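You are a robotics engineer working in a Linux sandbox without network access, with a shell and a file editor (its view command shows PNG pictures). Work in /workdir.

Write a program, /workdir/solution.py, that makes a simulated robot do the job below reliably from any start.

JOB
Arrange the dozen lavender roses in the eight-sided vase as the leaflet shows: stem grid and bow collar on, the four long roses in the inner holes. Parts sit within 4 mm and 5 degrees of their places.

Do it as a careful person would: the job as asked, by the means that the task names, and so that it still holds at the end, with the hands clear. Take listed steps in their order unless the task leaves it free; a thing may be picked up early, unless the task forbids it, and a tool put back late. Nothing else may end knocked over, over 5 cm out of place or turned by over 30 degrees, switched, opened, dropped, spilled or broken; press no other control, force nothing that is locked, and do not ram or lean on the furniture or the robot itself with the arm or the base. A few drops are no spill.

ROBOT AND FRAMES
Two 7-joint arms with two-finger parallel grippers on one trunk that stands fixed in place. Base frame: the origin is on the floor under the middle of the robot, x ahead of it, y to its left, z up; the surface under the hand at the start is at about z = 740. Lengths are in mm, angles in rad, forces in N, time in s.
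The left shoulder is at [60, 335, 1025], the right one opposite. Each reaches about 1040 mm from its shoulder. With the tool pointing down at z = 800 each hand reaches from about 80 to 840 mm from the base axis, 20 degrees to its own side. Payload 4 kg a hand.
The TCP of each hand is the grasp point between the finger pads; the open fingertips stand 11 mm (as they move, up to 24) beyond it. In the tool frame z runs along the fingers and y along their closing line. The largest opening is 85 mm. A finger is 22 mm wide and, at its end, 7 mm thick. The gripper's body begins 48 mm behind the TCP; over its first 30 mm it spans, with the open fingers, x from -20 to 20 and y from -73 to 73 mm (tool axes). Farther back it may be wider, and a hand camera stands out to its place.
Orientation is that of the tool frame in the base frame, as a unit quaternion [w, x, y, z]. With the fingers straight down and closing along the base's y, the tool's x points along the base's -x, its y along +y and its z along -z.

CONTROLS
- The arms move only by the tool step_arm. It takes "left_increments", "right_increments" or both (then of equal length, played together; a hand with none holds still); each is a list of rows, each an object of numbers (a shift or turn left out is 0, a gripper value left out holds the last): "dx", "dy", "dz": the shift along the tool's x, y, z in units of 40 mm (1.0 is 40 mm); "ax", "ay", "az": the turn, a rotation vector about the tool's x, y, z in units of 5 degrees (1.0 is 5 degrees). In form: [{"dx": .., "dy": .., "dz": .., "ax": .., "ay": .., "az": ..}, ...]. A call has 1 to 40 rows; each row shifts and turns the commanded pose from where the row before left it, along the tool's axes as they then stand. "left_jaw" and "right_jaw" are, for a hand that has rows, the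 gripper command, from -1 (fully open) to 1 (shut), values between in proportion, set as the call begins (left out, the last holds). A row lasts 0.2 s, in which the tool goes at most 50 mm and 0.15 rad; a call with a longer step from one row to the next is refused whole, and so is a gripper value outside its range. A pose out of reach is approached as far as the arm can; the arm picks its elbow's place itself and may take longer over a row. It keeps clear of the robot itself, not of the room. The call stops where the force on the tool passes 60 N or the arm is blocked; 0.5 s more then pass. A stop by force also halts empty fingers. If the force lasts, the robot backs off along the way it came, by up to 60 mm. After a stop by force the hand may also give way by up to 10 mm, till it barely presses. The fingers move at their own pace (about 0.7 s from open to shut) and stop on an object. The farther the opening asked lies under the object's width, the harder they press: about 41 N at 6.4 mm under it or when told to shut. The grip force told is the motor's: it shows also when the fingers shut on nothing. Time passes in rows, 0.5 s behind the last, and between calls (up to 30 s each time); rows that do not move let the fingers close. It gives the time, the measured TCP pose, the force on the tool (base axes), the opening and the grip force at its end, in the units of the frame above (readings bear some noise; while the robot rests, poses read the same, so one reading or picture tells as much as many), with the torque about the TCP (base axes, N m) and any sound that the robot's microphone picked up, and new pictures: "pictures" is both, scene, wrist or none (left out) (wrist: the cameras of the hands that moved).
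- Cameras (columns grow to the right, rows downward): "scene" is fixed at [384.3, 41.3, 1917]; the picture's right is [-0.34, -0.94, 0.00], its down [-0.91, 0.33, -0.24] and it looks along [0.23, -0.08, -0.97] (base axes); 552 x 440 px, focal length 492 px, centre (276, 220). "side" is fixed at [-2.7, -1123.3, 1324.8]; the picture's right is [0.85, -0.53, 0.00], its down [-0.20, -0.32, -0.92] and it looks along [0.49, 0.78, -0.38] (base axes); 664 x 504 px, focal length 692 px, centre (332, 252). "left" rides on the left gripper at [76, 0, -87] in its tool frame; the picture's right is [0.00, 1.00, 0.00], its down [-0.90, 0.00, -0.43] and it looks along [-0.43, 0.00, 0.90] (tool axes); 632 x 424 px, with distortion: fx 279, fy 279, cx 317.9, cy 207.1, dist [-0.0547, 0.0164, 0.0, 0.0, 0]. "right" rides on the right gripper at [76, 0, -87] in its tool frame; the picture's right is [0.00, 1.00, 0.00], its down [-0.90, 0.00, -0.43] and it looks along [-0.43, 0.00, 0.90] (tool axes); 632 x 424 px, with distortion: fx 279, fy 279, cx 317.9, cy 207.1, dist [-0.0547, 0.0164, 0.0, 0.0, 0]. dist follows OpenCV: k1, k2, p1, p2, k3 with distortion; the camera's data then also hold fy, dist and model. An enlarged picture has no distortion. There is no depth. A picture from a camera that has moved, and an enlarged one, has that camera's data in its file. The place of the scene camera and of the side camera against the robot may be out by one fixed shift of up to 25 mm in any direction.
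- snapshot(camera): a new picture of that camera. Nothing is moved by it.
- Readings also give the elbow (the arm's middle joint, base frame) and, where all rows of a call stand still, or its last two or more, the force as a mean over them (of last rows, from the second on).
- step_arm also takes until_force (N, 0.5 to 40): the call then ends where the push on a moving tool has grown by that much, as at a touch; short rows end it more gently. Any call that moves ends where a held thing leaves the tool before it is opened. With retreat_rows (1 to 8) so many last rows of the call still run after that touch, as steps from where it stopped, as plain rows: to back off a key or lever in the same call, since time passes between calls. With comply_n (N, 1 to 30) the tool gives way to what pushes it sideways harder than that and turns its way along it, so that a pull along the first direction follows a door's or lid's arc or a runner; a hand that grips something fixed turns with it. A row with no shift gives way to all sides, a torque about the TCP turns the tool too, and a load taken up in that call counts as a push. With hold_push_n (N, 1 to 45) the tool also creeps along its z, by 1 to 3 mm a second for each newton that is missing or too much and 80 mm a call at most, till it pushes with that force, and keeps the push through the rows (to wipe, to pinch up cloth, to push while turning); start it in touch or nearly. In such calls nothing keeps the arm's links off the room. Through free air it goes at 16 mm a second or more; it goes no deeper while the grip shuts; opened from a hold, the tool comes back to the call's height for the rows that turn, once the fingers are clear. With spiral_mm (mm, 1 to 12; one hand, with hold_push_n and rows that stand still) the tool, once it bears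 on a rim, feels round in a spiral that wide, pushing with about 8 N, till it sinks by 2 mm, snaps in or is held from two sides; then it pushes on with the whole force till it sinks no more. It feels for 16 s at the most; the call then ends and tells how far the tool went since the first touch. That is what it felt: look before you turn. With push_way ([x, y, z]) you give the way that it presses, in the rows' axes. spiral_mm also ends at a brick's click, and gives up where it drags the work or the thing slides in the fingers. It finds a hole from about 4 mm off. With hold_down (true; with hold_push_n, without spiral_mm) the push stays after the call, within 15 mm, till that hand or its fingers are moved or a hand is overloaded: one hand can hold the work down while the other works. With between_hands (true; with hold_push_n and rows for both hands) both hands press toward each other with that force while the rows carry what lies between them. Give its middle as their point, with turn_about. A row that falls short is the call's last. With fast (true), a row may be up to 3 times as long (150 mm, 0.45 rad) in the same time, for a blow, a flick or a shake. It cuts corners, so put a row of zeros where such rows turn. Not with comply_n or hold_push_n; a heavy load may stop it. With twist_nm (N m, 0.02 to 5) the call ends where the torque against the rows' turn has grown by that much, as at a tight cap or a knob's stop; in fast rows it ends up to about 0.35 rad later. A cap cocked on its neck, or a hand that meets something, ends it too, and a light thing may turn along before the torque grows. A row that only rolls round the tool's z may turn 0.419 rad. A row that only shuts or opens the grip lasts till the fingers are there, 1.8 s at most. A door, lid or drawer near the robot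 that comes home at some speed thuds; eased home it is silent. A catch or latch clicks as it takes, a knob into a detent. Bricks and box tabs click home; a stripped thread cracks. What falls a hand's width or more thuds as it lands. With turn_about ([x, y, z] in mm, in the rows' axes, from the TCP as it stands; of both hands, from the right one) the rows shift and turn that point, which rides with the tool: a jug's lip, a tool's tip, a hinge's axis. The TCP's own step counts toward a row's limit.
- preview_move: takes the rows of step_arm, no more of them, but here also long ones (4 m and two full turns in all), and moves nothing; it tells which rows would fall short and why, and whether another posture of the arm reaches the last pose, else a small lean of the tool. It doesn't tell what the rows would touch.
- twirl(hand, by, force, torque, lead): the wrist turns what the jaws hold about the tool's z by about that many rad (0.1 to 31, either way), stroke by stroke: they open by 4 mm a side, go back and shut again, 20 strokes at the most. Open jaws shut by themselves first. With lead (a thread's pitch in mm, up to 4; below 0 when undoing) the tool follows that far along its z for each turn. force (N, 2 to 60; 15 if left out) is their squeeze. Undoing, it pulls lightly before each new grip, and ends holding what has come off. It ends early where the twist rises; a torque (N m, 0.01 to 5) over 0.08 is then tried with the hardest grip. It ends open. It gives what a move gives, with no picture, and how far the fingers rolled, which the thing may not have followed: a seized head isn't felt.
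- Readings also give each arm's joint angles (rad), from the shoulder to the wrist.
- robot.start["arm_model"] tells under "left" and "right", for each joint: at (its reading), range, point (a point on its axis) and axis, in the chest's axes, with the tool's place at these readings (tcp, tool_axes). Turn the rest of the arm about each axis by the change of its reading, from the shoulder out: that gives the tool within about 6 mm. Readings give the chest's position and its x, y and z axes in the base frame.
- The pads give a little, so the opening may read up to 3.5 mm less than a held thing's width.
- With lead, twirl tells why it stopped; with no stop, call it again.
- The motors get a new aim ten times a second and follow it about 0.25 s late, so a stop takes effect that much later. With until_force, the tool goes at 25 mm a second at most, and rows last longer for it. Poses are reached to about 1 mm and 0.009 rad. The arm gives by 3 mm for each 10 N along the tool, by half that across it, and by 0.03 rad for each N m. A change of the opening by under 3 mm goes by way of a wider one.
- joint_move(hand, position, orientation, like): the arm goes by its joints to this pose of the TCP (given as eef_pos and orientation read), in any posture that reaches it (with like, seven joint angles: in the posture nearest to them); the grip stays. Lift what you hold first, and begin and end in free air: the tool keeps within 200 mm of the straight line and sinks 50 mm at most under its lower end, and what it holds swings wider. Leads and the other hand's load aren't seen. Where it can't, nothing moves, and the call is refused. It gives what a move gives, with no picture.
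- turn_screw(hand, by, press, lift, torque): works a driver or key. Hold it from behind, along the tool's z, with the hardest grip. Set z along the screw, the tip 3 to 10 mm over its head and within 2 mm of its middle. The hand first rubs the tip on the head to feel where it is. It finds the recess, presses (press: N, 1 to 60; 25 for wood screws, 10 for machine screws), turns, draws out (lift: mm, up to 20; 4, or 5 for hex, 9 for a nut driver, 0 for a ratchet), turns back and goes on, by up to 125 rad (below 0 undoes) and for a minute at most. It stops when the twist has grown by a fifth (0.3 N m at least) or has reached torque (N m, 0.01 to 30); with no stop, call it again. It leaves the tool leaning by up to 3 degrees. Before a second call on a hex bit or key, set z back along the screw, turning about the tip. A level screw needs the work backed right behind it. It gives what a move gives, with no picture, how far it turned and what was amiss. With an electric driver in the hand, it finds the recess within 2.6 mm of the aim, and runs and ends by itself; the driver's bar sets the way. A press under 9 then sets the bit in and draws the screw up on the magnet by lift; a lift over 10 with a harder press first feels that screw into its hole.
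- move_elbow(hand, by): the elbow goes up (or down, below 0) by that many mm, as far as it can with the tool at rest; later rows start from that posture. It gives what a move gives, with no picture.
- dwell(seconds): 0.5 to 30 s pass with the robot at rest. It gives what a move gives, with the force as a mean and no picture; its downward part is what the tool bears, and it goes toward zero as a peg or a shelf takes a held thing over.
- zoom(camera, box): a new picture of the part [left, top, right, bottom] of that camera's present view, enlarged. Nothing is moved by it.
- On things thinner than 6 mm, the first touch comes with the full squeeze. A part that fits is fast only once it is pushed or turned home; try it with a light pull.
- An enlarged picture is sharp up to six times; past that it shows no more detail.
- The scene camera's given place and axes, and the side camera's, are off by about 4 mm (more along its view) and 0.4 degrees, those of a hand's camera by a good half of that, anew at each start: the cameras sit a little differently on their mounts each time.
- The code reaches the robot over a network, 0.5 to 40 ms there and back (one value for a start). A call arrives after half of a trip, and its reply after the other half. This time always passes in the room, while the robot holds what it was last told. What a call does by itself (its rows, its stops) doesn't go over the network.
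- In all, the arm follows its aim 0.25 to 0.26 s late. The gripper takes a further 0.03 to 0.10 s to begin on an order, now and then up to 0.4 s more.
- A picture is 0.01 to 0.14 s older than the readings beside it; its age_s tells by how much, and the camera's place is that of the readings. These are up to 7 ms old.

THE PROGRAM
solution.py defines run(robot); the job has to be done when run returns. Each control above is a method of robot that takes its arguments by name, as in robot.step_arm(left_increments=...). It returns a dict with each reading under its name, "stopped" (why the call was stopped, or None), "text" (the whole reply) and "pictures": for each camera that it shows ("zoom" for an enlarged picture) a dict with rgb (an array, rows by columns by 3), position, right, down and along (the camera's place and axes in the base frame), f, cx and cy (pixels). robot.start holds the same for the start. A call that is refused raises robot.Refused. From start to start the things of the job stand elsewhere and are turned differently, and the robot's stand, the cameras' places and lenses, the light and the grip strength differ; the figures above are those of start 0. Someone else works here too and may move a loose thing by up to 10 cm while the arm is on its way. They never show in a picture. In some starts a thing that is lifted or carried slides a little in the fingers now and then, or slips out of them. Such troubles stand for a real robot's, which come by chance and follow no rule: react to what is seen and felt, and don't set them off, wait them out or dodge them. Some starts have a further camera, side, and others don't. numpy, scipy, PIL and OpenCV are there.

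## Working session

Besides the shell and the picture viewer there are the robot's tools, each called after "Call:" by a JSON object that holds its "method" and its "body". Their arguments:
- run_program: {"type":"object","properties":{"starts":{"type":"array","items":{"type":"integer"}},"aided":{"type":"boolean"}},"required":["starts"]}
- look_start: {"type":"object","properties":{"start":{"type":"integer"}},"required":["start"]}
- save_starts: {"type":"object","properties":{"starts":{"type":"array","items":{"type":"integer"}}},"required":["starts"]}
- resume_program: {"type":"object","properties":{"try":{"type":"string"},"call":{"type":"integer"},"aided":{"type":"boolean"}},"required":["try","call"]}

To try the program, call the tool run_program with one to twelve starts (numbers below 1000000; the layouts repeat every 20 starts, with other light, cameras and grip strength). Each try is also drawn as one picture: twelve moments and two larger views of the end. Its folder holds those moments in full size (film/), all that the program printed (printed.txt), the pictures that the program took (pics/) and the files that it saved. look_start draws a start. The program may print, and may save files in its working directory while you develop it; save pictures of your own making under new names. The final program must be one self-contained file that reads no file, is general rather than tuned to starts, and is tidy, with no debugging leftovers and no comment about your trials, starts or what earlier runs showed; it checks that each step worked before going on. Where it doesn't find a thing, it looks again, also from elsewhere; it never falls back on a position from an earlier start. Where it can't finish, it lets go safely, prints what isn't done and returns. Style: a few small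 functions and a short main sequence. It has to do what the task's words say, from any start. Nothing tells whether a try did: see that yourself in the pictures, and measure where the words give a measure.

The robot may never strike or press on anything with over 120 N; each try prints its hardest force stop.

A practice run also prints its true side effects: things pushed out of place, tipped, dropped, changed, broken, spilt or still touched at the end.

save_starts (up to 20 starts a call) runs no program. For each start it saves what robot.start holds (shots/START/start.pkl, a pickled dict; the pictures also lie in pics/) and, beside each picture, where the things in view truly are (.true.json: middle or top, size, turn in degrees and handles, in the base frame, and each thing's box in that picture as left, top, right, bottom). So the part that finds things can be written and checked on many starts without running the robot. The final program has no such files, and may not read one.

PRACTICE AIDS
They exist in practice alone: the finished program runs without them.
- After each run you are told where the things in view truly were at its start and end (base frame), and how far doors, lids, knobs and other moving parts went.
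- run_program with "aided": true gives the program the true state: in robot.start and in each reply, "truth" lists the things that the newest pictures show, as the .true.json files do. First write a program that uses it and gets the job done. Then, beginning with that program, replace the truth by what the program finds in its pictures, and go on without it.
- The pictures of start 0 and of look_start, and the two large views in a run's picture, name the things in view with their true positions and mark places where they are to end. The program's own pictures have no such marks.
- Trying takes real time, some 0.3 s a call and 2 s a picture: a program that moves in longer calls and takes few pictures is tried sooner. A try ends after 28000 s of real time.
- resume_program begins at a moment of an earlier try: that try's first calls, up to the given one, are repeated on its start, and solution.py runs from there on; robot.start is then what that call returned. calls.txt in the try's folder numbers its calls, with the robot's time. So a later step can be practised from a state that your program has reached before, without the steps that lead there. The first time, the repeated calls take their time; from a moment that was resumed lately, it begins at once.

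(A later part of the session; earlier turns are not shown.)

View /tmp/m.png

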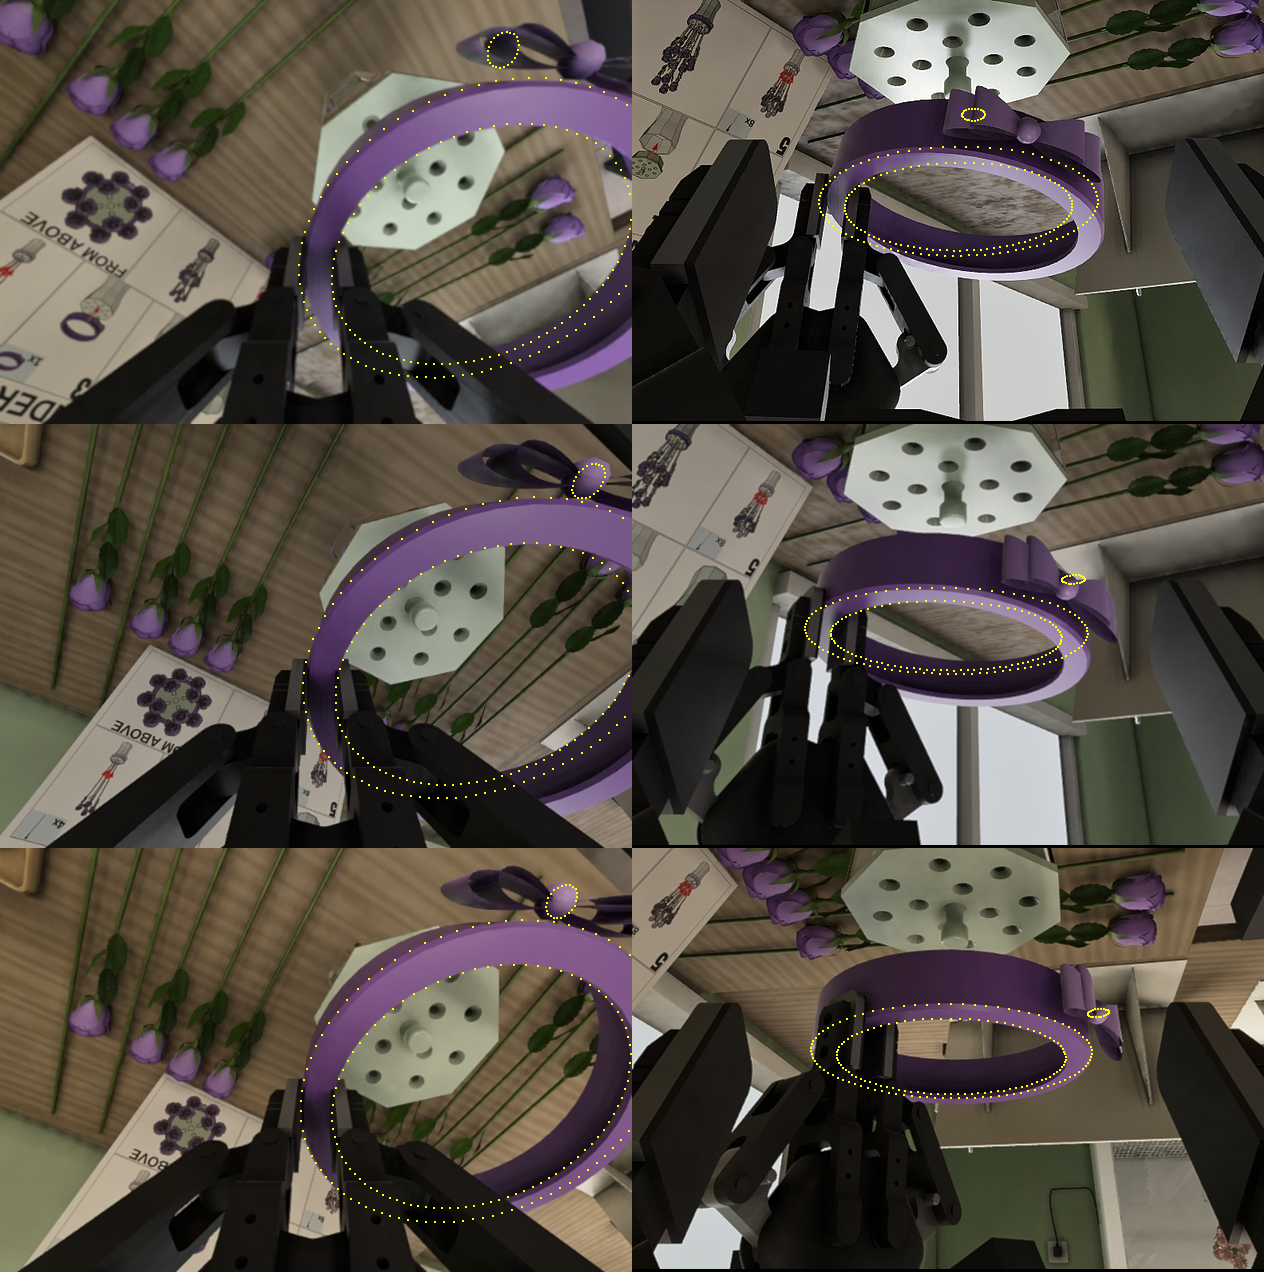

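```bash
cd /workdir && wc -l src/*.py && cat src/a_head.py src/b_arm.py
```

```text
   99 src/a_head.py
  259 src/b_arm.py
  167 src/c_vision.py
  100 src/d_roses.py
  446 src/e_job.py
  119 src/z_dev.py
 1190 total
"""Arrange a dozen roses in the eight-sided vase: stem grid, bow collar, long roses, short roses.

Lengths are in mm. Angles are in degrees, joint angles and rotation vectors in rad.
A pose is a 4 x 4 matrix in the base frame.
"""
from contextlib import suppress
from dataclasses import dataclass, replace
from itertools import chain, product

import cv2
import numpy as np
from scipy.optimize import least_squares
from scipy.spatial.transform import Rotation

inverse = np.linalg.inv
X, Y, Z = np.eye(3)
TABLE = 740.0
FINGERTIP = 24.0                # beyond the TCP, with the jaws nearly shut
STEM_RADIUS = 3.4
LONG, SHORT = 699.0, 499.0


class Setback(Exception):
    """A step did not work out."""


# ---------------------------------------------------------------- geometry

def shift(offset):
    pose = np.eye(4)
    pose[:3, 3] = offset
    return pose


def turn(axis, degrees=np.degrees(1)):
    pose = np.eye(4)
    pose[:3, :3] = Rotation.from_rotvec(np.multiply(axis, np.radians(degrees))).as_matrix()
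    return pose


def nudge(six):
    """The pose given by a shift and a rotation vector."""
    return shift(six[:3]) @ turn(six[3:])


def frame(origin, x, z):
    """The pose at origin with this x axis, and its z axis as near to z as can be."""
    pose = shift(origin)
    y = unit(np.cross(z, x))
    pose[:3, :3] = np.c_[unit(x), y, np.cross(unit(x), y)]
    return pose


def place(pose):
    return pose[..., :3, 3]


def carry(pose, points):
    return np.asarray(points) @ pose[:3, :3].T + place(pose)


def unit(vectors):
    return vectors / np.maximum(norm(vectors)[..., None], 1e-9)


def norm(vectors):
    return np.linalg.norm(vectors, axis=-1)


def bearing(vector):
    return np.degrees(np.arctan2(vector[1], vector[0]))


def lean(pose):
    return np.degrees(np.arccos(np.clip(pose[2, 2], -1, 1)))


def wrap(angle, period=360):
    return (angle + period / 2) % period - period / 2


def above(pose, height):
    return shift(height * Z) @ pose


def behind(pose, distance):
    return pose @ shift(-distance * Z)


def nearest_turn(pose, period, axis, heading):
    """The pose turned by whole periods so that one of its axes comes nearest to a heading."""
    return pose @ turn(Z, period * round(wrap(heading - bearing(pose[:3, :3] @ axis)) / period))


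def close_to(pose, other, distance, degrees):
    angle = np.degrees(Rotation.from_matrix((inverse(pose) @ other)[:3, :3]).magnitude())
    return norm(place(pose) - place(other)) < distance and angle < degrees


# ---------------------------------------------------------------- arms

DOWN = turn(Y, 180)
CAMERA = shift([76, 0, -87]) @ turn(Y, -25.5) @ turn(Z, 90)
# Balls (x, y, z, radius) in the tool frame that cover wrist, cameras and the shut gripper, fingers last.
HAND = np.array([[0, 0, -250, 50], [0, 0, -195, 48], [0, 0, -145, 48], [55, 25, -160, 30], [55, -25, -160, 30],
                 [0, 0, -100, 44], [80, 0, -95, 32], [0, 48, -66, 20], [0, -48, -66, 20], [0, 32, -46, 18],
                 [0, -32, -46, 18], [0, 18, -24, 18], [0, -18, -24, 18], [0, 0, 5, 15]], float)
OPEN_FINGERS = np.array([[0, y, z, 18] for y in (58, -58) for z in (-5, -45, -85)], float)
LINKS = 12                      # so many balls cover upper arm and forearm
EASY = np.array([-0.6, 0.8, -1.0, 1.5, 0, 1.2, 1.4])     # elbow up and out, wrist mid-range


def gaps_to_posts(balls, posts):
    """The least distance from balls (..., n, 4) to each upright cylinder (x, y, radius, bottom, top)."""
    x, y, z, radius = np.moveaxis(balls.astype(np.float32), -1, 0)[..., None]
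    px, py, girth, bottom, top = posts.astype(np.float32).T
    out, over = np.hypot(x - px, y - py) - girth, np.maximum(bottom - z, z - top)
    gap = np.hypot(np.maximum(out, 0), np.maximum(over, 0)) + np.minimum(np.maximum(out, over), 0)
    return (gap - radius).min(-2)


def posts_around(balls):
    x, y, z, radius = balls.T
    return np.c_[x, y, radius, z - radius, z + radius]


def carry_balls(pose, balls):
    return np.c_[carry(pose, balls[:, :3]), balls[:, 3]]


class Arm:
    """One arm: its readings, its kinematics and moves that keep clear of the room."""

    def __init__(self, cell, name):
        self.cell, self.name, self.side = cell, name, 1 if name == "left" else -1
        model, axes = cell.state["arm_model"][name], np.array(cell.state["chest axes"])
        chest = np.array(cell.state["chest position"])
        self.zero = np.array(model["at"])
        self.low, self.high = np.array(model["range"]).T + [[0.1], [-0.1]]
        self.points, self.axes = model["point"] @ axes + chest, unit(model["axis"] @ axes)
        tool = model["tool_axes"] @ axes
        self.tool = frame(model["tcp"] @ axes + chest, tool[0], tool[2])
        self.lens = View(cell.state["pictures"][name])
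        self.bias, self.mount = np.zeros(3), np.eye(4)      # corrections to its readings and its camera
        self.aim = self.pose                                # as last commanded
        self.source = []                                    # the poses over and at the last grasp
        self.held, self.load = None, OPEN_FINGERS           # the held thing's pose and balls in the tool frame
        self.random = np.random.default_rng(0)

    def reading(self, what):
        return np.array(self.cell.state[f"{self.name}_{what}"], float)

    @property
    def pose(self):
        spin = Rotation.from_quat(np.roll(self.reading("orientation"), -1))
        return shift(self.reading("eef_pos") + self.bias) @ turn(spin.as_rotvec())

    @property
    def other(self):
        return self.cell.arms[-self.side]

    def hold(self, pose, balls):
        """Note how a thing, covered by these balls, sits in the hand."""
        self.held, self.load = pose, carry_balls(pose, balls)

    def holding(self):
        if self.reading("gripper_width") < 1.5:
            self.held, self.load = None, OPEN_FINGERS
        return self.held is not None

    def look(self, point=None, radius=120):
        """A new picture from this hand's camera; with a point, enlarged to that radius around it."""
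        if point is None:
            picture = self.cell.robot.snapshot(camera=self.name)["pictures"][self.name]
        else:
            self.lens.pose = self.pose @ CAMERA
            corner = self.lens.pose[:3, :3] @ [1.5 * radius, radius, 0]
            box = np.clip(self.lens.pixels([point - corner, point + corner]), 0, self.lens.logs.shape[1::-1])
            picture = self.cell.robot.zoom(camera=self.name, box=box.astype(int).ravel().tolist())["pictures"]["zoom"]
        return View(picture, self.bias, self.mount, self.lens.tint)

    def chain(self, postures):
        """Tool poses, joint places and joint axes for rows of joint angles."""
        moved = np.tile(np.eye(4), (len(postures), 1, 1))
        points, axes = [], []
        for point, axis, angle in zip(self.points, self.axes, (postures - self.zero).T):
            points.append(moved[:, :3, :3] @ point + place(moved))
            axes.append(moved[:, :3, :3] @ axis)
            moved[:, :3, :3] = moved[:, :3, :3] @ Rotation.from_rotvec(np.outer(angle, axis)).as_matrix()
            moved[:, :3, 3] = points[-1] - moved[:, :3, :3] @ point
        return moved @ self.tool, np.stack(points, 1), np.stack(axes, 1)

    def solve(self, pose, postures):
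        """Draw each posture to the pose; also tell which ones got there."""
        for _ in range(25):
            tool, points, axes = self.chain(postures)
            twist = Rotation.from_matrix(pose[..., :3, :3] @ tool[:, :3, :3].transpose(0, 2, 1))
            miss = np.c_[(place(pose) - place(tool)) / 300, twist.as_rotvec()]
            slope = np.concatenate([np.cross(axes, place(tool)[:, None] - points) / 300, axes], 2)
            damped = slope.transpose(0, 2, 1) @ slope + 0.003 * np.eye(6)
            step = (slope @ np.linalg.solve(damped, miss[..., None]))[..., 0]
            step /= np.maximum(1, 2 * np.abs(step).max(1))[:, None]
            postures = np.clip(postures + step, self.low, self.high)
        return postures, np.abs(miss).max(1) < 0.005

    def balls(self, postures):
        """Balls that cover upper arm, forearm, hand and load."""
        tool, points, _ = self.chain(postures)
        upper = np.linspace(points[:, 1], points[:, 3], 7, axis=1)
        fore = np.linspace(points[:, 3], points[:, 5], 6, axis=1)[:, 1:]
        held = np.r_[HAND, self.load]
        hand = held[:, :3] @ tool[:, :3, :3].transpose(0, 2, 1) + place(tool)[:, None]
        radii = np.tile(np.r_[[58] * 7, [52] * 5, held[:, 3]], (len(postures), 1))
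        return np.dstack([np.concatenate([upper, fore, hand], 1), radii])

    def posts(self):
        return posts_around(self.balls(self.reading("joint angles")[None])[0])

    def gaps(self, postures, posts):
        """How far each posture keeps from each post and, lastly, the load from the arm's own links."""
        balls = self.balls(postures)
        links, load = balls[:, :LINKS, None], balls[:, None, LINKS + len(HAND):]
        own = norm(links[..., :3] - load[..., :3]) - links[..., 3] - load[..., 3]
        return np.c_[gaps_to_posts(balls[:, 2:], posts), own.min((1, 2), initial=999)]

    def postures_for(self, poses, posts):
        """Postures at the first pose that lead on through the others, with their costs."""
        now = self.reading("joint angles")
        seeds = np.r_[[now], np.clip(self.random.normal(EASY, 1, (100, 7)), self.low, self.high)]
        first, good = self.solve(poses[0], seeds)
        first = last = first[good & (first[:, 1] > 0) & (first[:, 5] > 0)]
        if not len(first):
            return []
        cost = 0.3 * norm(first - now) + 0.4 * norm(first - EASY)
        least_room = 8 if self.cell.setbacks < 4 else -8        # balls and posts are generous
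        for pose in poses:
            postures, good = self.solve(pose, last)
            if pose is poses[0]:
                room = self.gaps(postures, posts).min(1)
            else:       # from here on, fingers and load are meant to meet the work
                room = gaps_to_posts(self.balls(postures)[:, 2:LINKS + len(HAND) - 3], posts).min(1)
            slack = np.minimum(postures - self.low, self.high - postures).min(1)
            slack = np.minimum(slack, postures[:, 5])
            cost += np.maximum(0, 50 - room) / 25 + 6 * np.maximum(0, 0.25 - slack)
            cost[~good | (room < least_room) | (np.abs(postures - last).max(1) > 1.0)] = np.inf
            last = postures
        return [(cost[i], first[i]) for i in np.argsort(cost)[:3] if np.isfinite(cost[i])]

    def detours(self, ends, stops):
        """Ways between two postures over some stops near the straight line of the tool, shortest first."""
        start, goal = self.chain(ends)[0]
        twist = Rotation.from_matrix((inverse(start) @ goal)[:3, :3]).as_rotvec()
        shares = np.sort(np.c_[np.tile([0, 1], (300, 1)), self.random.random((300, stops))])
        ways = ends[0] + shares[..., None] * (ends[1] - ends[0])
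        spread = self.random.uniform(0.1, 1, (len(ways), 1))
        for stop in range(1, stops + 1):
            offsets = spread * self.random.normal([0, 0, 150, 0, 0, 0], [130] * 3 + [0.5] * 3, (len(ways), 6))
            poses = [shift(share * (place(goal) - place(start)) + offset[:3]) @ start @ turn(share * twist + offset[3:])
                     for share, offset in zip(shares[:200, stop], offsets)]
            ways[:, stop] += spread * self.random.normal(0, 0.5, (len(ways), 7))
            ways[:200, stop] = self.solve(np.array(poses), ways[:200, stop])[0]
        ways = np.clip(ways, self.low, self.high)
        fine = np.concatenate([np.linspace(ways[:, i], ways[:, i + 1], 5) for i in range(stops + 1)])
        balls = self.balls(fine.reshape(-1, 7)).reshape(*fine.shape[:2], -1, 4)
        return ways[np.argsort(norm(np.diff(balls, axis=0)).max(2).sum(0))]

    def route(self, goal, posts):
        """A short clear way through joint space to the goal, or None."""
        ends = np.array([self.reading("joint angles"), goal])
        gaps_at_ends = self.gaps(ends, posts)

        def clear(a, b, step):
            postures = np.linspace(a, b, 2 + int(np.abs(a - b).max() / step))
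            allowed = gaps_at_ends - 4 + 35 * np.abs(postures[:, None] - ends).max(2)[..., None]
            return (self.gaps(postures, posts) > np.minimum(allowed.min(1), 35)).all()

        for stops in (0, 1, 2, 3):
            for way in self.detours(ends, stops) if stops else [ends]:
                if all(clear(a, b, step) for step in (0.3, 0.03) for a, b in zip(way, way[1:])):
                    return way
        return None

    def follow(self, way, pose, hop):
        """Go along a way through joint space and end exactly at the pose. A refused hop is split up."""
        stops = np.concatenate([np.linspace(a, b, 2 + int(np.abs(a - b).max() / hop))[1:]
                                for a, b in zip(way, way[1:])])
        for posture, aim in zip(stops, [*self.chain(stops)[0][:-1], pose]):
            orientation = np.roll(Rotation.from_matrix(aim[:3, :3]).as_quat(), 1)
            try:
                self.cell.state = self.cell.robot.joint_move(hand=self.name, position=(place(aim) - self.bias).tolist(),
                                                             orientation=orientation.tolist(), like=posture.tolist())
            except self.cell.robot.Refused:
                if hop < 0.1:
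                    raise
                self.follow([self.reading("joint angles"), posture], aim, hop / 3)
            self.aim = self.pose if self.cell.state["stopped"] else aim
            if self.cell.state["stopped"]:
                raise Setback(self.cell.state["stopped"])

    def travel(self, choices):
        """Go to the best of the choices, each (cost, poses to pass in turn). Gives the poses chosen."""
        posts = np.r_[self.cell.posts(), self.other.posts()]
        whims = min(self.cell.setbacks, 3) * self.random.random(len(choices))       # a new attempt goes another way
        choices, ranked = [(price + whim, poses) for (price, poses), whim in zip(choices, whims)], []
        for price, poses in sorted(choices, key=lambda choice: choice[0]):
            if len(ranked) > 5 and price > ranked[0][0]:
                break
            ranked += [(price + cost, posture, poses) for cost, posture in self.postures_for(poses, posts)]
            ranked.sort(key=lambda entry: entry[0])
        for _, posture, poses in ranked[:8]:
            way = self.route(posture, np.r_[posts, [[0, 0, 3000, 0, TABLE + 60]]])
            if way is not None:
                self.follow(way, poses[0], 0.7 if self.holding() else 1.1)
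                return poses
        raise Setback(f"the {self.name} arm finds no clear way")

    def step(self, rows, **options):
        self.cell.state = self.cell.robot.step_arm(**{f"{self.name}_increments": rows}, **options)

    def glide(self, pose, speed=100, touch=None):
        """Go straight to the pose. With touch (N), stop at that push and tell whether it came."""
        offset = place(pose) - place(self.aim)
        twist = Rotation.from_matrix((inverse(self.aim) @ pose)[:3, :3]).as_rotvec()
        count = int(np.clip(np.ceil(max(5 * norm(offset) / speed, norm(twist) / 0.08)), 1, 40))
        rows = []
        for i in range(count):
            axes = (self.aim @ turn(twist * i / count))[:3, :3]
            row = np.r_[offset @ axes / 40, np.degrees(twist) / 5] / count
            rows.append(dict(zip(("dx", "dy", "dz", "ax", "ay", "az"), row.tolist())))
        self.step(rows, **({"until_force": touch} if touch else {}))
        stopped = self.cell.state["stopped"]
        short = norm(place(self.pose) - place(pose)) > 8
        self.aim = self.pose if stopped or short else pose
        if stopped and "as was asked" in stopped:
            return True
        if stopped or short:
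            raise Setback(stopped or f"the {self.name} arm falls short")
        return False

    def feed(self, poses, touch):
        """Take the held thing through these poses, making up for each miss. Tells whether it touched on the way."""
        mend = np.zeros(3)
        for pose in poses:
            if self.glide(shift(mend) @ pose @ inverse(self.held), 25, touch):
                return True
            mend += 0.6 * (place(pose) - place(self.pose @ self.held))
        return False

    def jaws(self, width):
        """Set the opening; gives the opening reached."""
        self.step([{}], **{f"{self.name}_jaw": 1 - 2 * width / 85})
        return self.reading("gripper_width")

    def release(self, width):
        self.jaws(width)
        self.held, self.load = None, OPEN_FINGERS
```

```bash
cd /workdir && cat src/c_vision.py
```

```text
# ---------------------------------------------------------------- pictures

def greenness(logs):
    """Above 0 for stems and leaves, below 0 for lavender things; blind to shade."""
    return logs @ np.float32([-0.6, 1, -0.4])


class View:
    """A picture with its camera. bias and mount correct the camera's given pose, tint its colour cast."""

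    def __init__(self, picture, bias=np.zeros(3), mount=np.eye(4), tint=None):
        self.logs = np.log(cv2.GaussianBlur(np.float32(picture["rgb"]), (0, 0), 0.8) + 12)
        self.tint = np.median(self.logs, axis=(0, 1)) if tint is None else tint
        self.logs -= self.tint + np.median(self.logs - self.tint)
        self.given = frame(picture["position"], np.array(picture["right"]), picture["along"])
        self.pose = shift(bias) @ self.given @ mount
        self.focal = np.array([picture["f"], picture.get("fy", picture["f"])])
        self.centre = np.array([picture["cx"], picture["cy"]]) - 0.5
        self.bend = picture.get("dist", (0, 0))

    def pixels(self, points):
        seen = carry(inverse(self.pose), points)
        flat = seen[..., :2] / np.maximum(seen[..., 2:], 1)
        spread = np.minimum((flat ** 2).sum(-1, keepdims=True), 4)
        return flat * (1 + self.bend[0] * spread + self.bend[1] * spread ** 2) * self.focal + self.centre

    def sample(self, pixels):
        """Log colours at rows of pixels; nan outside the picture."""
        return cv2.remap(self.logs, np.float32(np.clip(pixels, -9, 9999)), None, cv2.INTER_LINEAR,
                         borderValue=(np.nan,) * 3)

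    def flatten(self, plane, xs, ys):
        """The picture laid onto the xy plane of a pose, indexed by x and y."""
        mesh = np.dstack(np.meshgrid(xs, ys, [0], indexing="ij"))
        return self.sample(self.pixels(carry(plane, mesh)))

    def at_height(self, point, height):
        """Where the line of sight through the point has that height."""
        sight = point - place(self.pose)
        return point + sight * (height - point[2]) / sight[2]

    def edges(self, outline, reach):
        """For each (point, point next along) the nearest strong edge, its normal, and whether there is one."""
        pixels, ahead = np.moveaxis(self.pixels(outline), 1, 0)
        normals = unit((ahead - pixels)[:, ::-1] * [1, -1])[:, None]
        offsets = np.linspace(-reach, reach, 81)
        probes = pixels[:, None] + offsets[:, None] * normals
        contrast = np.nan_to_num(norm(self.sample(probes + normals) - self.sample(probes - normals)))
        best = (contrast * (1 - 0.5 * (offsets / reach) ** 2)).argmax(1)
        each = np.arange(len(best))
        return probes[each, best], normals[:, 0], (contrast[each, best] > 0.08) & (np.abs(offsets[best]) < reach)


# ---------------------------------------------------------------- vase, grid and collar

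def circle(radius, count, middle=(0, 0, 0)):
    angles = np.linspace(0, 2 * np.pi, count, endpoint=False)[:, None] + [0, 0.01]
    return radius * np.dstack([np.cos(angles), np.sin(angles), 0 * angles]) + middle


def octagon(radius):
    corners = circle(radius, 8)[:, 0]
    shares = np.linspace(0.06, 0.94, 14)[:, None, None] + [[0], [0.01]]
    return np.concatenate([a + shares * (b - a) for a, b in zip(corners, np.roll(corners, -1, 0))])


@dataclass
class Part:
    """A part's frame lies in the middle of its top face, with x toward a corner; the bow is at -y."""
    name: str
    outline: np.ndarray
    height: float               # over the table
    period: int                 # the outline repeats after this turn


# Each hole: the length of its rose, and its mouth in the grid's frame with z along the bore.
HOLES = ([(LONG, turn(Z, 45 + 90 * k) @ shift(24.2 * X) @ turn(Y, 3.4)) for k in range(4)]
         + [(SHORT, turn(Z, 22.5 + 45 * k) @ shift(49.6 * X) @ turn(Y, 7.9)) for k in range(8)])
VASE = Part("vase", np.r_[octagon(73.7), octagon(68.7)], 200, 45)
MOUTHS = Part("grid on the vase", np.concatenate([circle(6.7, 14, place(mouth)) for _, mouth in HOLES]), 206, 90)
GRID = Part("stem grid", np.r_[octagon(75), MOUTHS.outline], 42, 90)
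KNOT = circle(5.5, 24, (0, -88.1, -13.6))
COLLAR = Part("bow collar", np.r_[circle(65.2, 90), circle(79.5, 90, (0, 0, -1.2)), KNOT], 30.4, 1)
SHIFTED, LEVEL, ANYHOW = (0, 1, 2), (0, 1, 2, 5), (0, 1, 2, 3, 4, 5)


def edge_field(along_x, along_y):
    """Edge directions as doubled angles, so that light-to-dark equals dark-to-light."""
    return np.stack([along_x ** 2 - along_y ** 2, 2 * along_x * along_y], -1)


def match_part(view, part, near, span):
    """The best match of the part lying level within span of a point, at that point's height: (score, pose)."""
    cell, half = 2.0, 43
    steps = np.arange(-span // cell - half, span // cell + half + 1) * cell
    flat = view.flatten(shift(near), steps, steps)
    field = np.nan_to_num(edge_field(*np.gradient(flat, axis=(0, 1))).sum(2))
    field = cv2.GaussianBlur(field / (norm(field)[..., None] + 0.01), (0, 0), 0.8)
    found = []
    for yaw in range(0, part.period, 3):
        points, ahead = np.moveaxis(carry(turn(Z, yaw), part.outline)[..., :2], 1, 0)
        template = np.zeros((2 * half + 1, 2 * half + 1, 2), np.float32)
        np.add.at(template, tuple(np.rint(points / cell + half).astype(int).T), -edge_field(*unit(ahead - points).T))
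        _, score, _, (j, i) = cv2.minMaxLoc(cv2.matchTemplate(field, template, cv2.TM_CCORR))
        found.append((score / len(points), shift(near + [steps[i + half], steps[j + half], 0]) @ turn(Z, yaw)))
    return max(found, key=lambda entry: entry[0])


def fit_part(views, part, pose, free, reaches=(10, 7, 5, 4, 4)):
    """Draw the part's outline onto the edges seen. Gives its pose and the share that fits in the worst view.

    free tells which of the three shifts and three turns may change.
    """
    def posed(values):
        six = np.zeros(6)
        six[list(free)] = values
        return pose @ nudge(six * np.repeat([1, 0.01], 3))

    def misses(values):
        points = carry(posed(values), part.outline[:, 0])
        return [np.where(seen, ((view.pixels(points) - found) * normals).sum(1), 9)
                for view, (found, normals, seen) in zip(views, edges)]

    values = np.zeros(len(free))
    for reach in reaches:
        edges = [view.edges(carry(posed(values), part.outline), reach) for view in views]
        values = least_squares(lambda v: np.concatenate(misses(v) + [v / 10]), values,
                               loss="cauchy", f_scale=reach / 6).x
    return posed(values), min(np.mean(np.abs(miss) < 1) for miss in misses(values))


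def fit_mount(views, grids):
    """How a camera must sit for the grid poses seen in its views to be one: (mount, grid, worst miss in mm)."""
    holes = np.array([place(mouth) for _, mouth in HOLES])
    seen = [carry(inverse(view.pose) @ grid, holes) for view, grid in zip(views, grids)]

    def posed(values):
        return nudge(values[:6] * [2, 2, 4, 0.004, 0.004, 0.004]), shift(values[6:9]) @ turn(Z, values[9])

    def misses(values):
        mount, grid = posed(values)
        return np.cross([carry(inverse(view.given @ mount) @ grid, holes) for view in views], unit(np.array(seen)))

    start = np.r_[np.zeros(6), place(grids[0]), bearing(grids[0][:3, 0])]
    values = least_squares(lambda v: np.r_[misses(v).ravel(), 0.4 * v[:6]], start).x
    return *posed(values), norm(misses(values)).max()


def turn_to_bow(view, ring):
    """The collar's pose: the ring's, turned so that the bow is at -y."""
    poses = [ring @ turn(Z, yaw) for yaw in np.arange(0, 360, 0.5)]
    along = np.arange(-48, 49)
    colours = np.array([view.flatten(pose @ shift(-11 * Z), along, [-88, -89, -90]).mean(1) for pose in poses])
    lavender, light, out = greenness(colours) < -0.1, np.nan_to_num(colours.mean(2)), np.abs(along)
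    loops = lavender[:, out < 35].mean(1) - 0.3 * lavender[:, out > 42].mean(1)
    knot = light[:, out < 4].mean(1) - light[:, (out > 6) & (out < 12)].mean(1)
    return poses[(loops * (1 + np.tanh(knot))).argmax()]


def see_part(view, part, rough, free=LEVEL):
    """The exact pose of a part that is roughly at this one, and the share of its outline that fits."""
    matches = [match_part(view, part, place(rough) + rise * Z, 60)[1] for rise in (0, -7, 7)]
    poses = [rough] + [nearest_turn(pose, part.period, X, bearing(rough[:, 0])) for pose in matches]
    return max((fit_part([view], part, turn_to_bow(view, pose) if part is COLLAR else pose, free) for pose in poses),
               key=lambda fit: fit[1])
```

```bash
cd /workdir && cat src/d_roses.py; cat src/z_dev.py; cat build.sh
```

```text
# ---------------------------------------------------------------- roses

BLOOM_RADIUS = 25.0
LEAFY = 165.0                   # the length that leaves and bloom take up
BLOOM_INSET = 13.0              # the bloom's widest place lies this far short of the rose's length


@dataclass
class Rose:
    """A rose's frame lies at its cut end, with x toward the bloom."""
    length: float
    pose: np.ndarray

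    def gap(self, point):
        """How far a point is from the lying rose, seen from above."""
        along, aside, _ = carry(inverse(self.pose), point)
        return min(np.hypot(along - np.clip(along, start, self.length), aside) - radius
                   for start, radius in ((0, STEM_RADIUS), (self.length - LEAFY + 20, 20)))


def rose_balls(length, start=0):
    """Balls that cover a rose in its own frame, from x = start on."""
    stem = [[x, 0, 0, 8] for x in np.arange(start, length - 150, 30)]
    leaves_and_bloom = [[length - back, 0, 0, min(26, LEAFY - back)] for back in range(25, 150, 30)]
    return np.array(stem + leaves_and_bloom)


def find_roses(view, middle):
    """The roses that lie on the table: each is a bloom with leaves and a thin green line leading away."""
    cell, steps = 2.0, np.arange(-800, 800, 2.0)
    level = np.array([middle[0], middle[1], TABLE + 13])
    flat = view.flatten(shift(level), steps, steps)
    flat -= np.nanmedian(flat[250:550, 200:600], axis=(0, 1))
    green = np.nan_to_num(greenness(flat))
    ridge = cv2.morphologyEx(green, cv2.MORPH_TOPHAT, cv2.getStructuringElement(cv2.MORPH_ELLIPSE, (9, 9)))
    bare = (np.ptp(flat, axis=2) < 0.2) & (np.abs(green) < 0.06) & (flat.mean(2) > -0.7)
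    evidence = np.float32(np.clip(np.minimum(ridge, green) / 0.15, 0, 1.3) - bare)
    inside = cv2.distanceTransform(np.uint8(green < -0.12), cv2.DIST_L2, 5) * cell
    inside = cv2.GaussianBlur(inside, (0, 0), 2)
    blooms = np.argwhere((inside > 12) & (inside == cv2.dilate(inside, np.ones((21, 21)))))

    headings = np.repeat(circle(1, 900)[:, 0, :2], 7, 0)
    asides = headings[:, ::-1] * [1, -1] * np.tile(np.arange(-9, 10, 3), 900)[:, None]
    along = np.arange(50, LONG - 25, 4)
    leafy, stem, further = along < 160, (along > 180) & (along < SHORT - 25), along > SHORT + 2
    roses = []
    for bloom in blooms:
        lines = np.float32(bloom + (asides[:, None] + along[:, None] * headings[:, None]) / cell)[..., ::-1]
        votes, greens = (cv2.remap(layer, lines, None, cv2.INTER_LINEAR) for layer in (evidence, green))
        scores = votes[:, stem].mean(1) * ((greens[:, leafy] > 0.1).mean(1) > 0.7)
        goes_on = (votes[:, further] > 0.3).mean(1)
        best = (scores * (1 + 0.3 * goes_on)).argmax()
        ends_short = goes_on[best] < 0.2 and votes[best, further][:7].mean() < -0.3
        if scores[best] > 0.45 and (ends_short or goes_on[best] > 0.5):
            length = SHORT if ends_short else LONG
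            top = level + np.r_[steps[bloom] + asides[best], 0]
            end = view.at_height(top + (length - BLOOM_INSET) * np.r_[headings[best], 0], TABLE + STEM_RADIUS)
            top = view.at_height(top, TABLE + BLOOM_RADIUS)
            roses.append(Rose(length, frame(top, top - end, Z) @ shift((BLOOM_INSET - length) * X)))
    return roses


def trace_stem(view, plane, grip, swing):
    """Find a stem that lies about the x axis of a plane, with its cut end near the origin.

    It passes within 15 mm of the axis at x = grip and may be turned by swing degrees.
    Gives the plane moved onto the stem, or None.
    """
    xs, ys = np.arange(-120.0, grip - 10, 2), np.arange(-240, 240.1, 0.5)
    strip = cv2.GaussianBlur(view.flatten(plane, xs, ys), (1, 3), 0)
    green = greenness(strip)
    looks = np.dstack([strip.mean(2), 3 * green])
    facing = abs(unit(carry(inverse(plane), place(view.pose))[1:])[1])
    beside = int(round((STEM_RADIUS + 2.5) / facing / 0.5))
    contrast = np.minimum(*[norm(looks - np.roll(looks, way * beside, 1)) for way in (1, -1)])
    evidence = np.tanh(contrast / 0.4) * np.clip(green / 0.12, 0, 1)

    offsets, angles = np.array(list(product(np.arange(-15, 15.1), np.radians(np.arange(-swing, swing, 0.2))))).T
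    lines = offsets[:, None] + np.tan(angles)[:, None] * (xs - grip)
    votes = evidence[np.arange(len(xs)), np.clip(np.rint((lines - ys[0]) / 0.5).astype(int), 0, len(ys) - 1)]
    best = np.nansum(votes[:, xs > 0], 1).argmax()
    typical = np.nanpercentile(np.r_[votes[best, xs > 30], 0], 60)
    if typical < 0.4:
        return None
    end = xs[np.nancumsum(votes[best] - 0.4 * typical).argmin()]
    line = lines[best]
    for _ in range(3):
        rows, columns = np.nonzero((np.abs(ys - line[:, None]) < 4) & (xs[:, None] > end) & (evidence > 0.1))
        slope, offset = np.polyfit(xs[rows], ys[columns], 1, w=evidence[rows, columns])
        line = offset + slope * xs
    return plane @ shift([end, offset + slope * end, 0]) @ turn(np.arctan(slope) * Z)


def stem_shows(view, pose, start):
    """Whether a stem runs along the x axis of the pose, from x = start on."""
    facing = frame(place(pose), pose[:3, 0], place(view.pose) - place(pose))
    colours = view.flatten(facing, start + np.arange(45), [-1.5, 0, 1.5])
    return ((greenness(colours) > 0.1) & (colours.mean(2) < -0.1)).mean(0).max() > 0.7




# ======================= DEV HOOKS
import time as _time, functools as _ft
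np.set_printoptions(precision=1, suppress=True, linewidth=200)
_G = {}
def _fmt(v):
    if isinstance(v, np.ndarray) and v.shape == (4, 4):
        return f"<{place(v)} {np.round(Rotation.from_matrix(v[:3, :3]).as_euler('ZYX', degrees=True), 1)}>"
    if isinstance(v, Rose): return f"Rose{v.length:.0f}{_fmt(v.pose)}"
    if isinstance(v, (Arm, Part)): return v.name
    if isinstance(v, tuple): return '(' + ' '.join(map(_fmt, v)) + ')'
    if isinstance(v, (float, np.floating)): return f"{v:.2f}"
    if isinstance(v, (list, View, Cell, range)) or callable(v): return ''
    return str(v)
def _t(): return f"{_G['cell'].state['time']:.0f}/{_G['spy'].n}" if 'cell' in _G else ''
def _truth():
    new = []
    for t in _G['cell'].state.get('truth') or []:
        k = (t['name'][:5], *t['centre'], t['yaw'], t['tilt'])
        if not any(o[0] == k[0] and max(abs(a - b) for a, b in zip(o[1:4], k[1:4])) < 2.5 for o in _G.setdefault('seen', [])):
            _G['seen'].append(k); new.append(k)
    if new and _G['spy'].n > 3: print('      TRUE', ' '.join('%s(%d,%d,%d y%d t%d)' % k for k in new))
def _wrap(name, args=True):
    f = globals().get(name)
    if f is None: return
    def g(*a, **k):
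        if _G.get('quiet'): return f(*a, **k)
        try:
            _G['quiet'] = name in ('see_part',); r = f(*a, **k); _G['quiet'] = False
        except Setback as e:
            _G['quiet'] = False
            print(_t(), name, 'SETBACK', e); _truth(); raise
        print(_t(), name, ' '.join(_fmt(x) for x in a if args or not isinstance(x, (np.ndarray, Rose, tuple))), '->', _fmt(r), flush=True)
        if 'cell' in _G: _truth()
        return r
    globals()[name] = g
for _n in 'match_part see_part fit_mount fit_part take seek_rose insert_rose stem_shows put_back turn_collar'.split(): _wrap(_n, False)
_mh = measure_held_part
def measure_held_part(arm, part):
    global fit_part
    fp, S = fit_part, []
    def g(*a): r = fp(*a); S.append(r[1]); return r
    fit_part = g; _G['quiet'] = True
    try: _mh(arm, part)
    finally: fit_part = fp; _G['quiet'] = False; print(_t(), 'held part', _fmt(arm.held), 'shares', _fmt(tuple(sorted(S[:-1])[-3:] + S[-1:])))
_mr = measure_rose
def measure_rose(arm, length):
    try: _mr(arm, length)
    finally: print(_t(), 'held', _fmt(arm.held))
_init = Cell.__init__
import pickle as _pk, base64 as _b64
def _ci(self, robot):
    if _RESUME:
        d = _pk.loads(_b64.b64decode(_RESUME))
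        st = dict(d['start']); st.update(robot.start); st['pictures'] = {h: robot.snapshot(camera=h)['pictures'][h] for h in d['cams']}
        robot.start = st; robot.n += d['n']; _G['skip'] = _G['done'] = d['done']
    _init(self, robot); _G['cell'] = self
    if _RESUME:
        self.top, self.middle, self.planted, self.crown = d['top'], d['middle'], d['planted'], VASE if d['done'] < 2 else MOUTHS
        for k, a in self.arms.items(): a.bias, a.mount, a.aim = d['arms'][k]
    _truth()
_persist = persist
def persist(step, c, *a, **k):
    if _G.get('skip'): _G['skip'] -= 1; return
    if _G.get('done', 0) >= _STOP: raise SystemExit
    st = c.robot.start
    _pk.dump(dict(start={k: st[k] for k in ('arm_model', 'chest axes', 'chest position')}, cams=list(st['pictures']), n=c.robot.n, done=_G.setdefault('done', 0), top=c.top, middle=c.middle, planted=c.planted,
                  arms={k: (a.bias, a.mount, a.aim) for k, a in c.arms.items()}), open(f"state{_G['done']:02d}_{c.robot.n}.pkl", 'wb'))
    print('=====', _t(), 'step', _G['done'], step.__name__, _fmt(a), _fmt(c.top))
    def g(c, *a):
        try: return step(c, *a)
        except Setback as e: print(_t(), '!!!!! SETBACK', e); raise
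    g.__name__ = step.__name__
    r = _persist(g, c, *a, **k); _G['done'] += 1
    return r
Cell.__init__ = _ci
_glide = Arm.glide
def _gl(self, pose, speed=100, touch=None):
    r = _glide(self, pose, speed, touch)
    if touch: print('   ', _t(), 'glide touch', r, place(self.pose), 'left', place(self.pose) - place(pose), 'F', self.reading('wrist_force'), 'w', self.reading('gripper_width'))
    if r and norm(place(self.pose) - place(pose)) > 45:
        print('    JAM', _t()); c = self.cell; self.look(); self.other.look(place(c.top), 70)
        for cam in ('scene', 'side'):
            if cam in c.robot.start['pictures']:
                u = View(c.robot.start['pictures'][cam]).pixels(place(self.pose) + 100 * Z); w = 110
                try: c.robot.zoom(camera=cam, box=np.clip([u - w, u + w], 0, [552, 440]).astype(int).ravel().tolist())
                except c.robot.Refused: pass
    return r
Arm.glide = _gl
class _Spy:
    def __init__(s, r): s.r, s.start, s.Refused, s.n = r, r.start, r.Refused, 0
    def __getattr__(s, n):
        def f(**k):
            try: o = getattr(s.r, n)(**k)
            except s.Refused as e: print('   REFUSED', n, e); raise
            s.n += 1
            for l in o['text'].split('\n'):
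                if l.startswith('heard'): print('   ', o['time'], s.n, n, l)
            for h in ('left', 'right'):
                w, was = o.get(h + '_gripper_width'), _G.get('w' + h, 85)
                if w is not None and abs(w - was) > 1.8:
                    _G['w' + h] = w
                    if h + '_jaw' not in k: print('    WIDTH', o['time'], s.n, n, h, was, '->', w, o[h + '_eef_pos'])
            if o['stopped'] and 'as was asked' not in o['stopped']: print('    STOP', o['time'], s.n, n, o['stopped'])
            return o
        return f
_run = run
def run(robot):
    _G['spy'] = _Spy(robot); t0 = _time.time()
    try: _run(_G['spy'])
    except SystemExit: pass
    except Setback as e: print('GAVE UP', e)
    finally:
        c = _G['cell']
        print('mounts', [(a.name, a.bias, _fmt(a.mount)) for a in c.arms.values()], 'real', round(_time.time() - t0), 'cpu', round(_time.process_time()))
        if 'side' in _G['spy'].start['pictures']: robot.snapshot(camera='side')
        print('END', ' '.join('%s(%d,%d,%d y%d t%d)' % (t['name'][:5], *t['centre'], t['yaw'], t['tilt']) for t in robot.snapshot(camera='scene').get('truth') or []))
        print('\n' * 2600)
#!/bin/bash
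# ./build.sh [dev [stop_step [state.pkl]]]
cd /workdir; cat src/[a-y]_*.py > solution.py; cp solution.py lib.py
if [ "$1" = dev ]; then
  echo "_STOP = ${2:-99}; _RESUME = '$([ -n "$3" ] && base64 -w0 $3)'" >> solution.py
  cat src/z_dev.py >> solution.py
fi
python3 -c "import solution"
```

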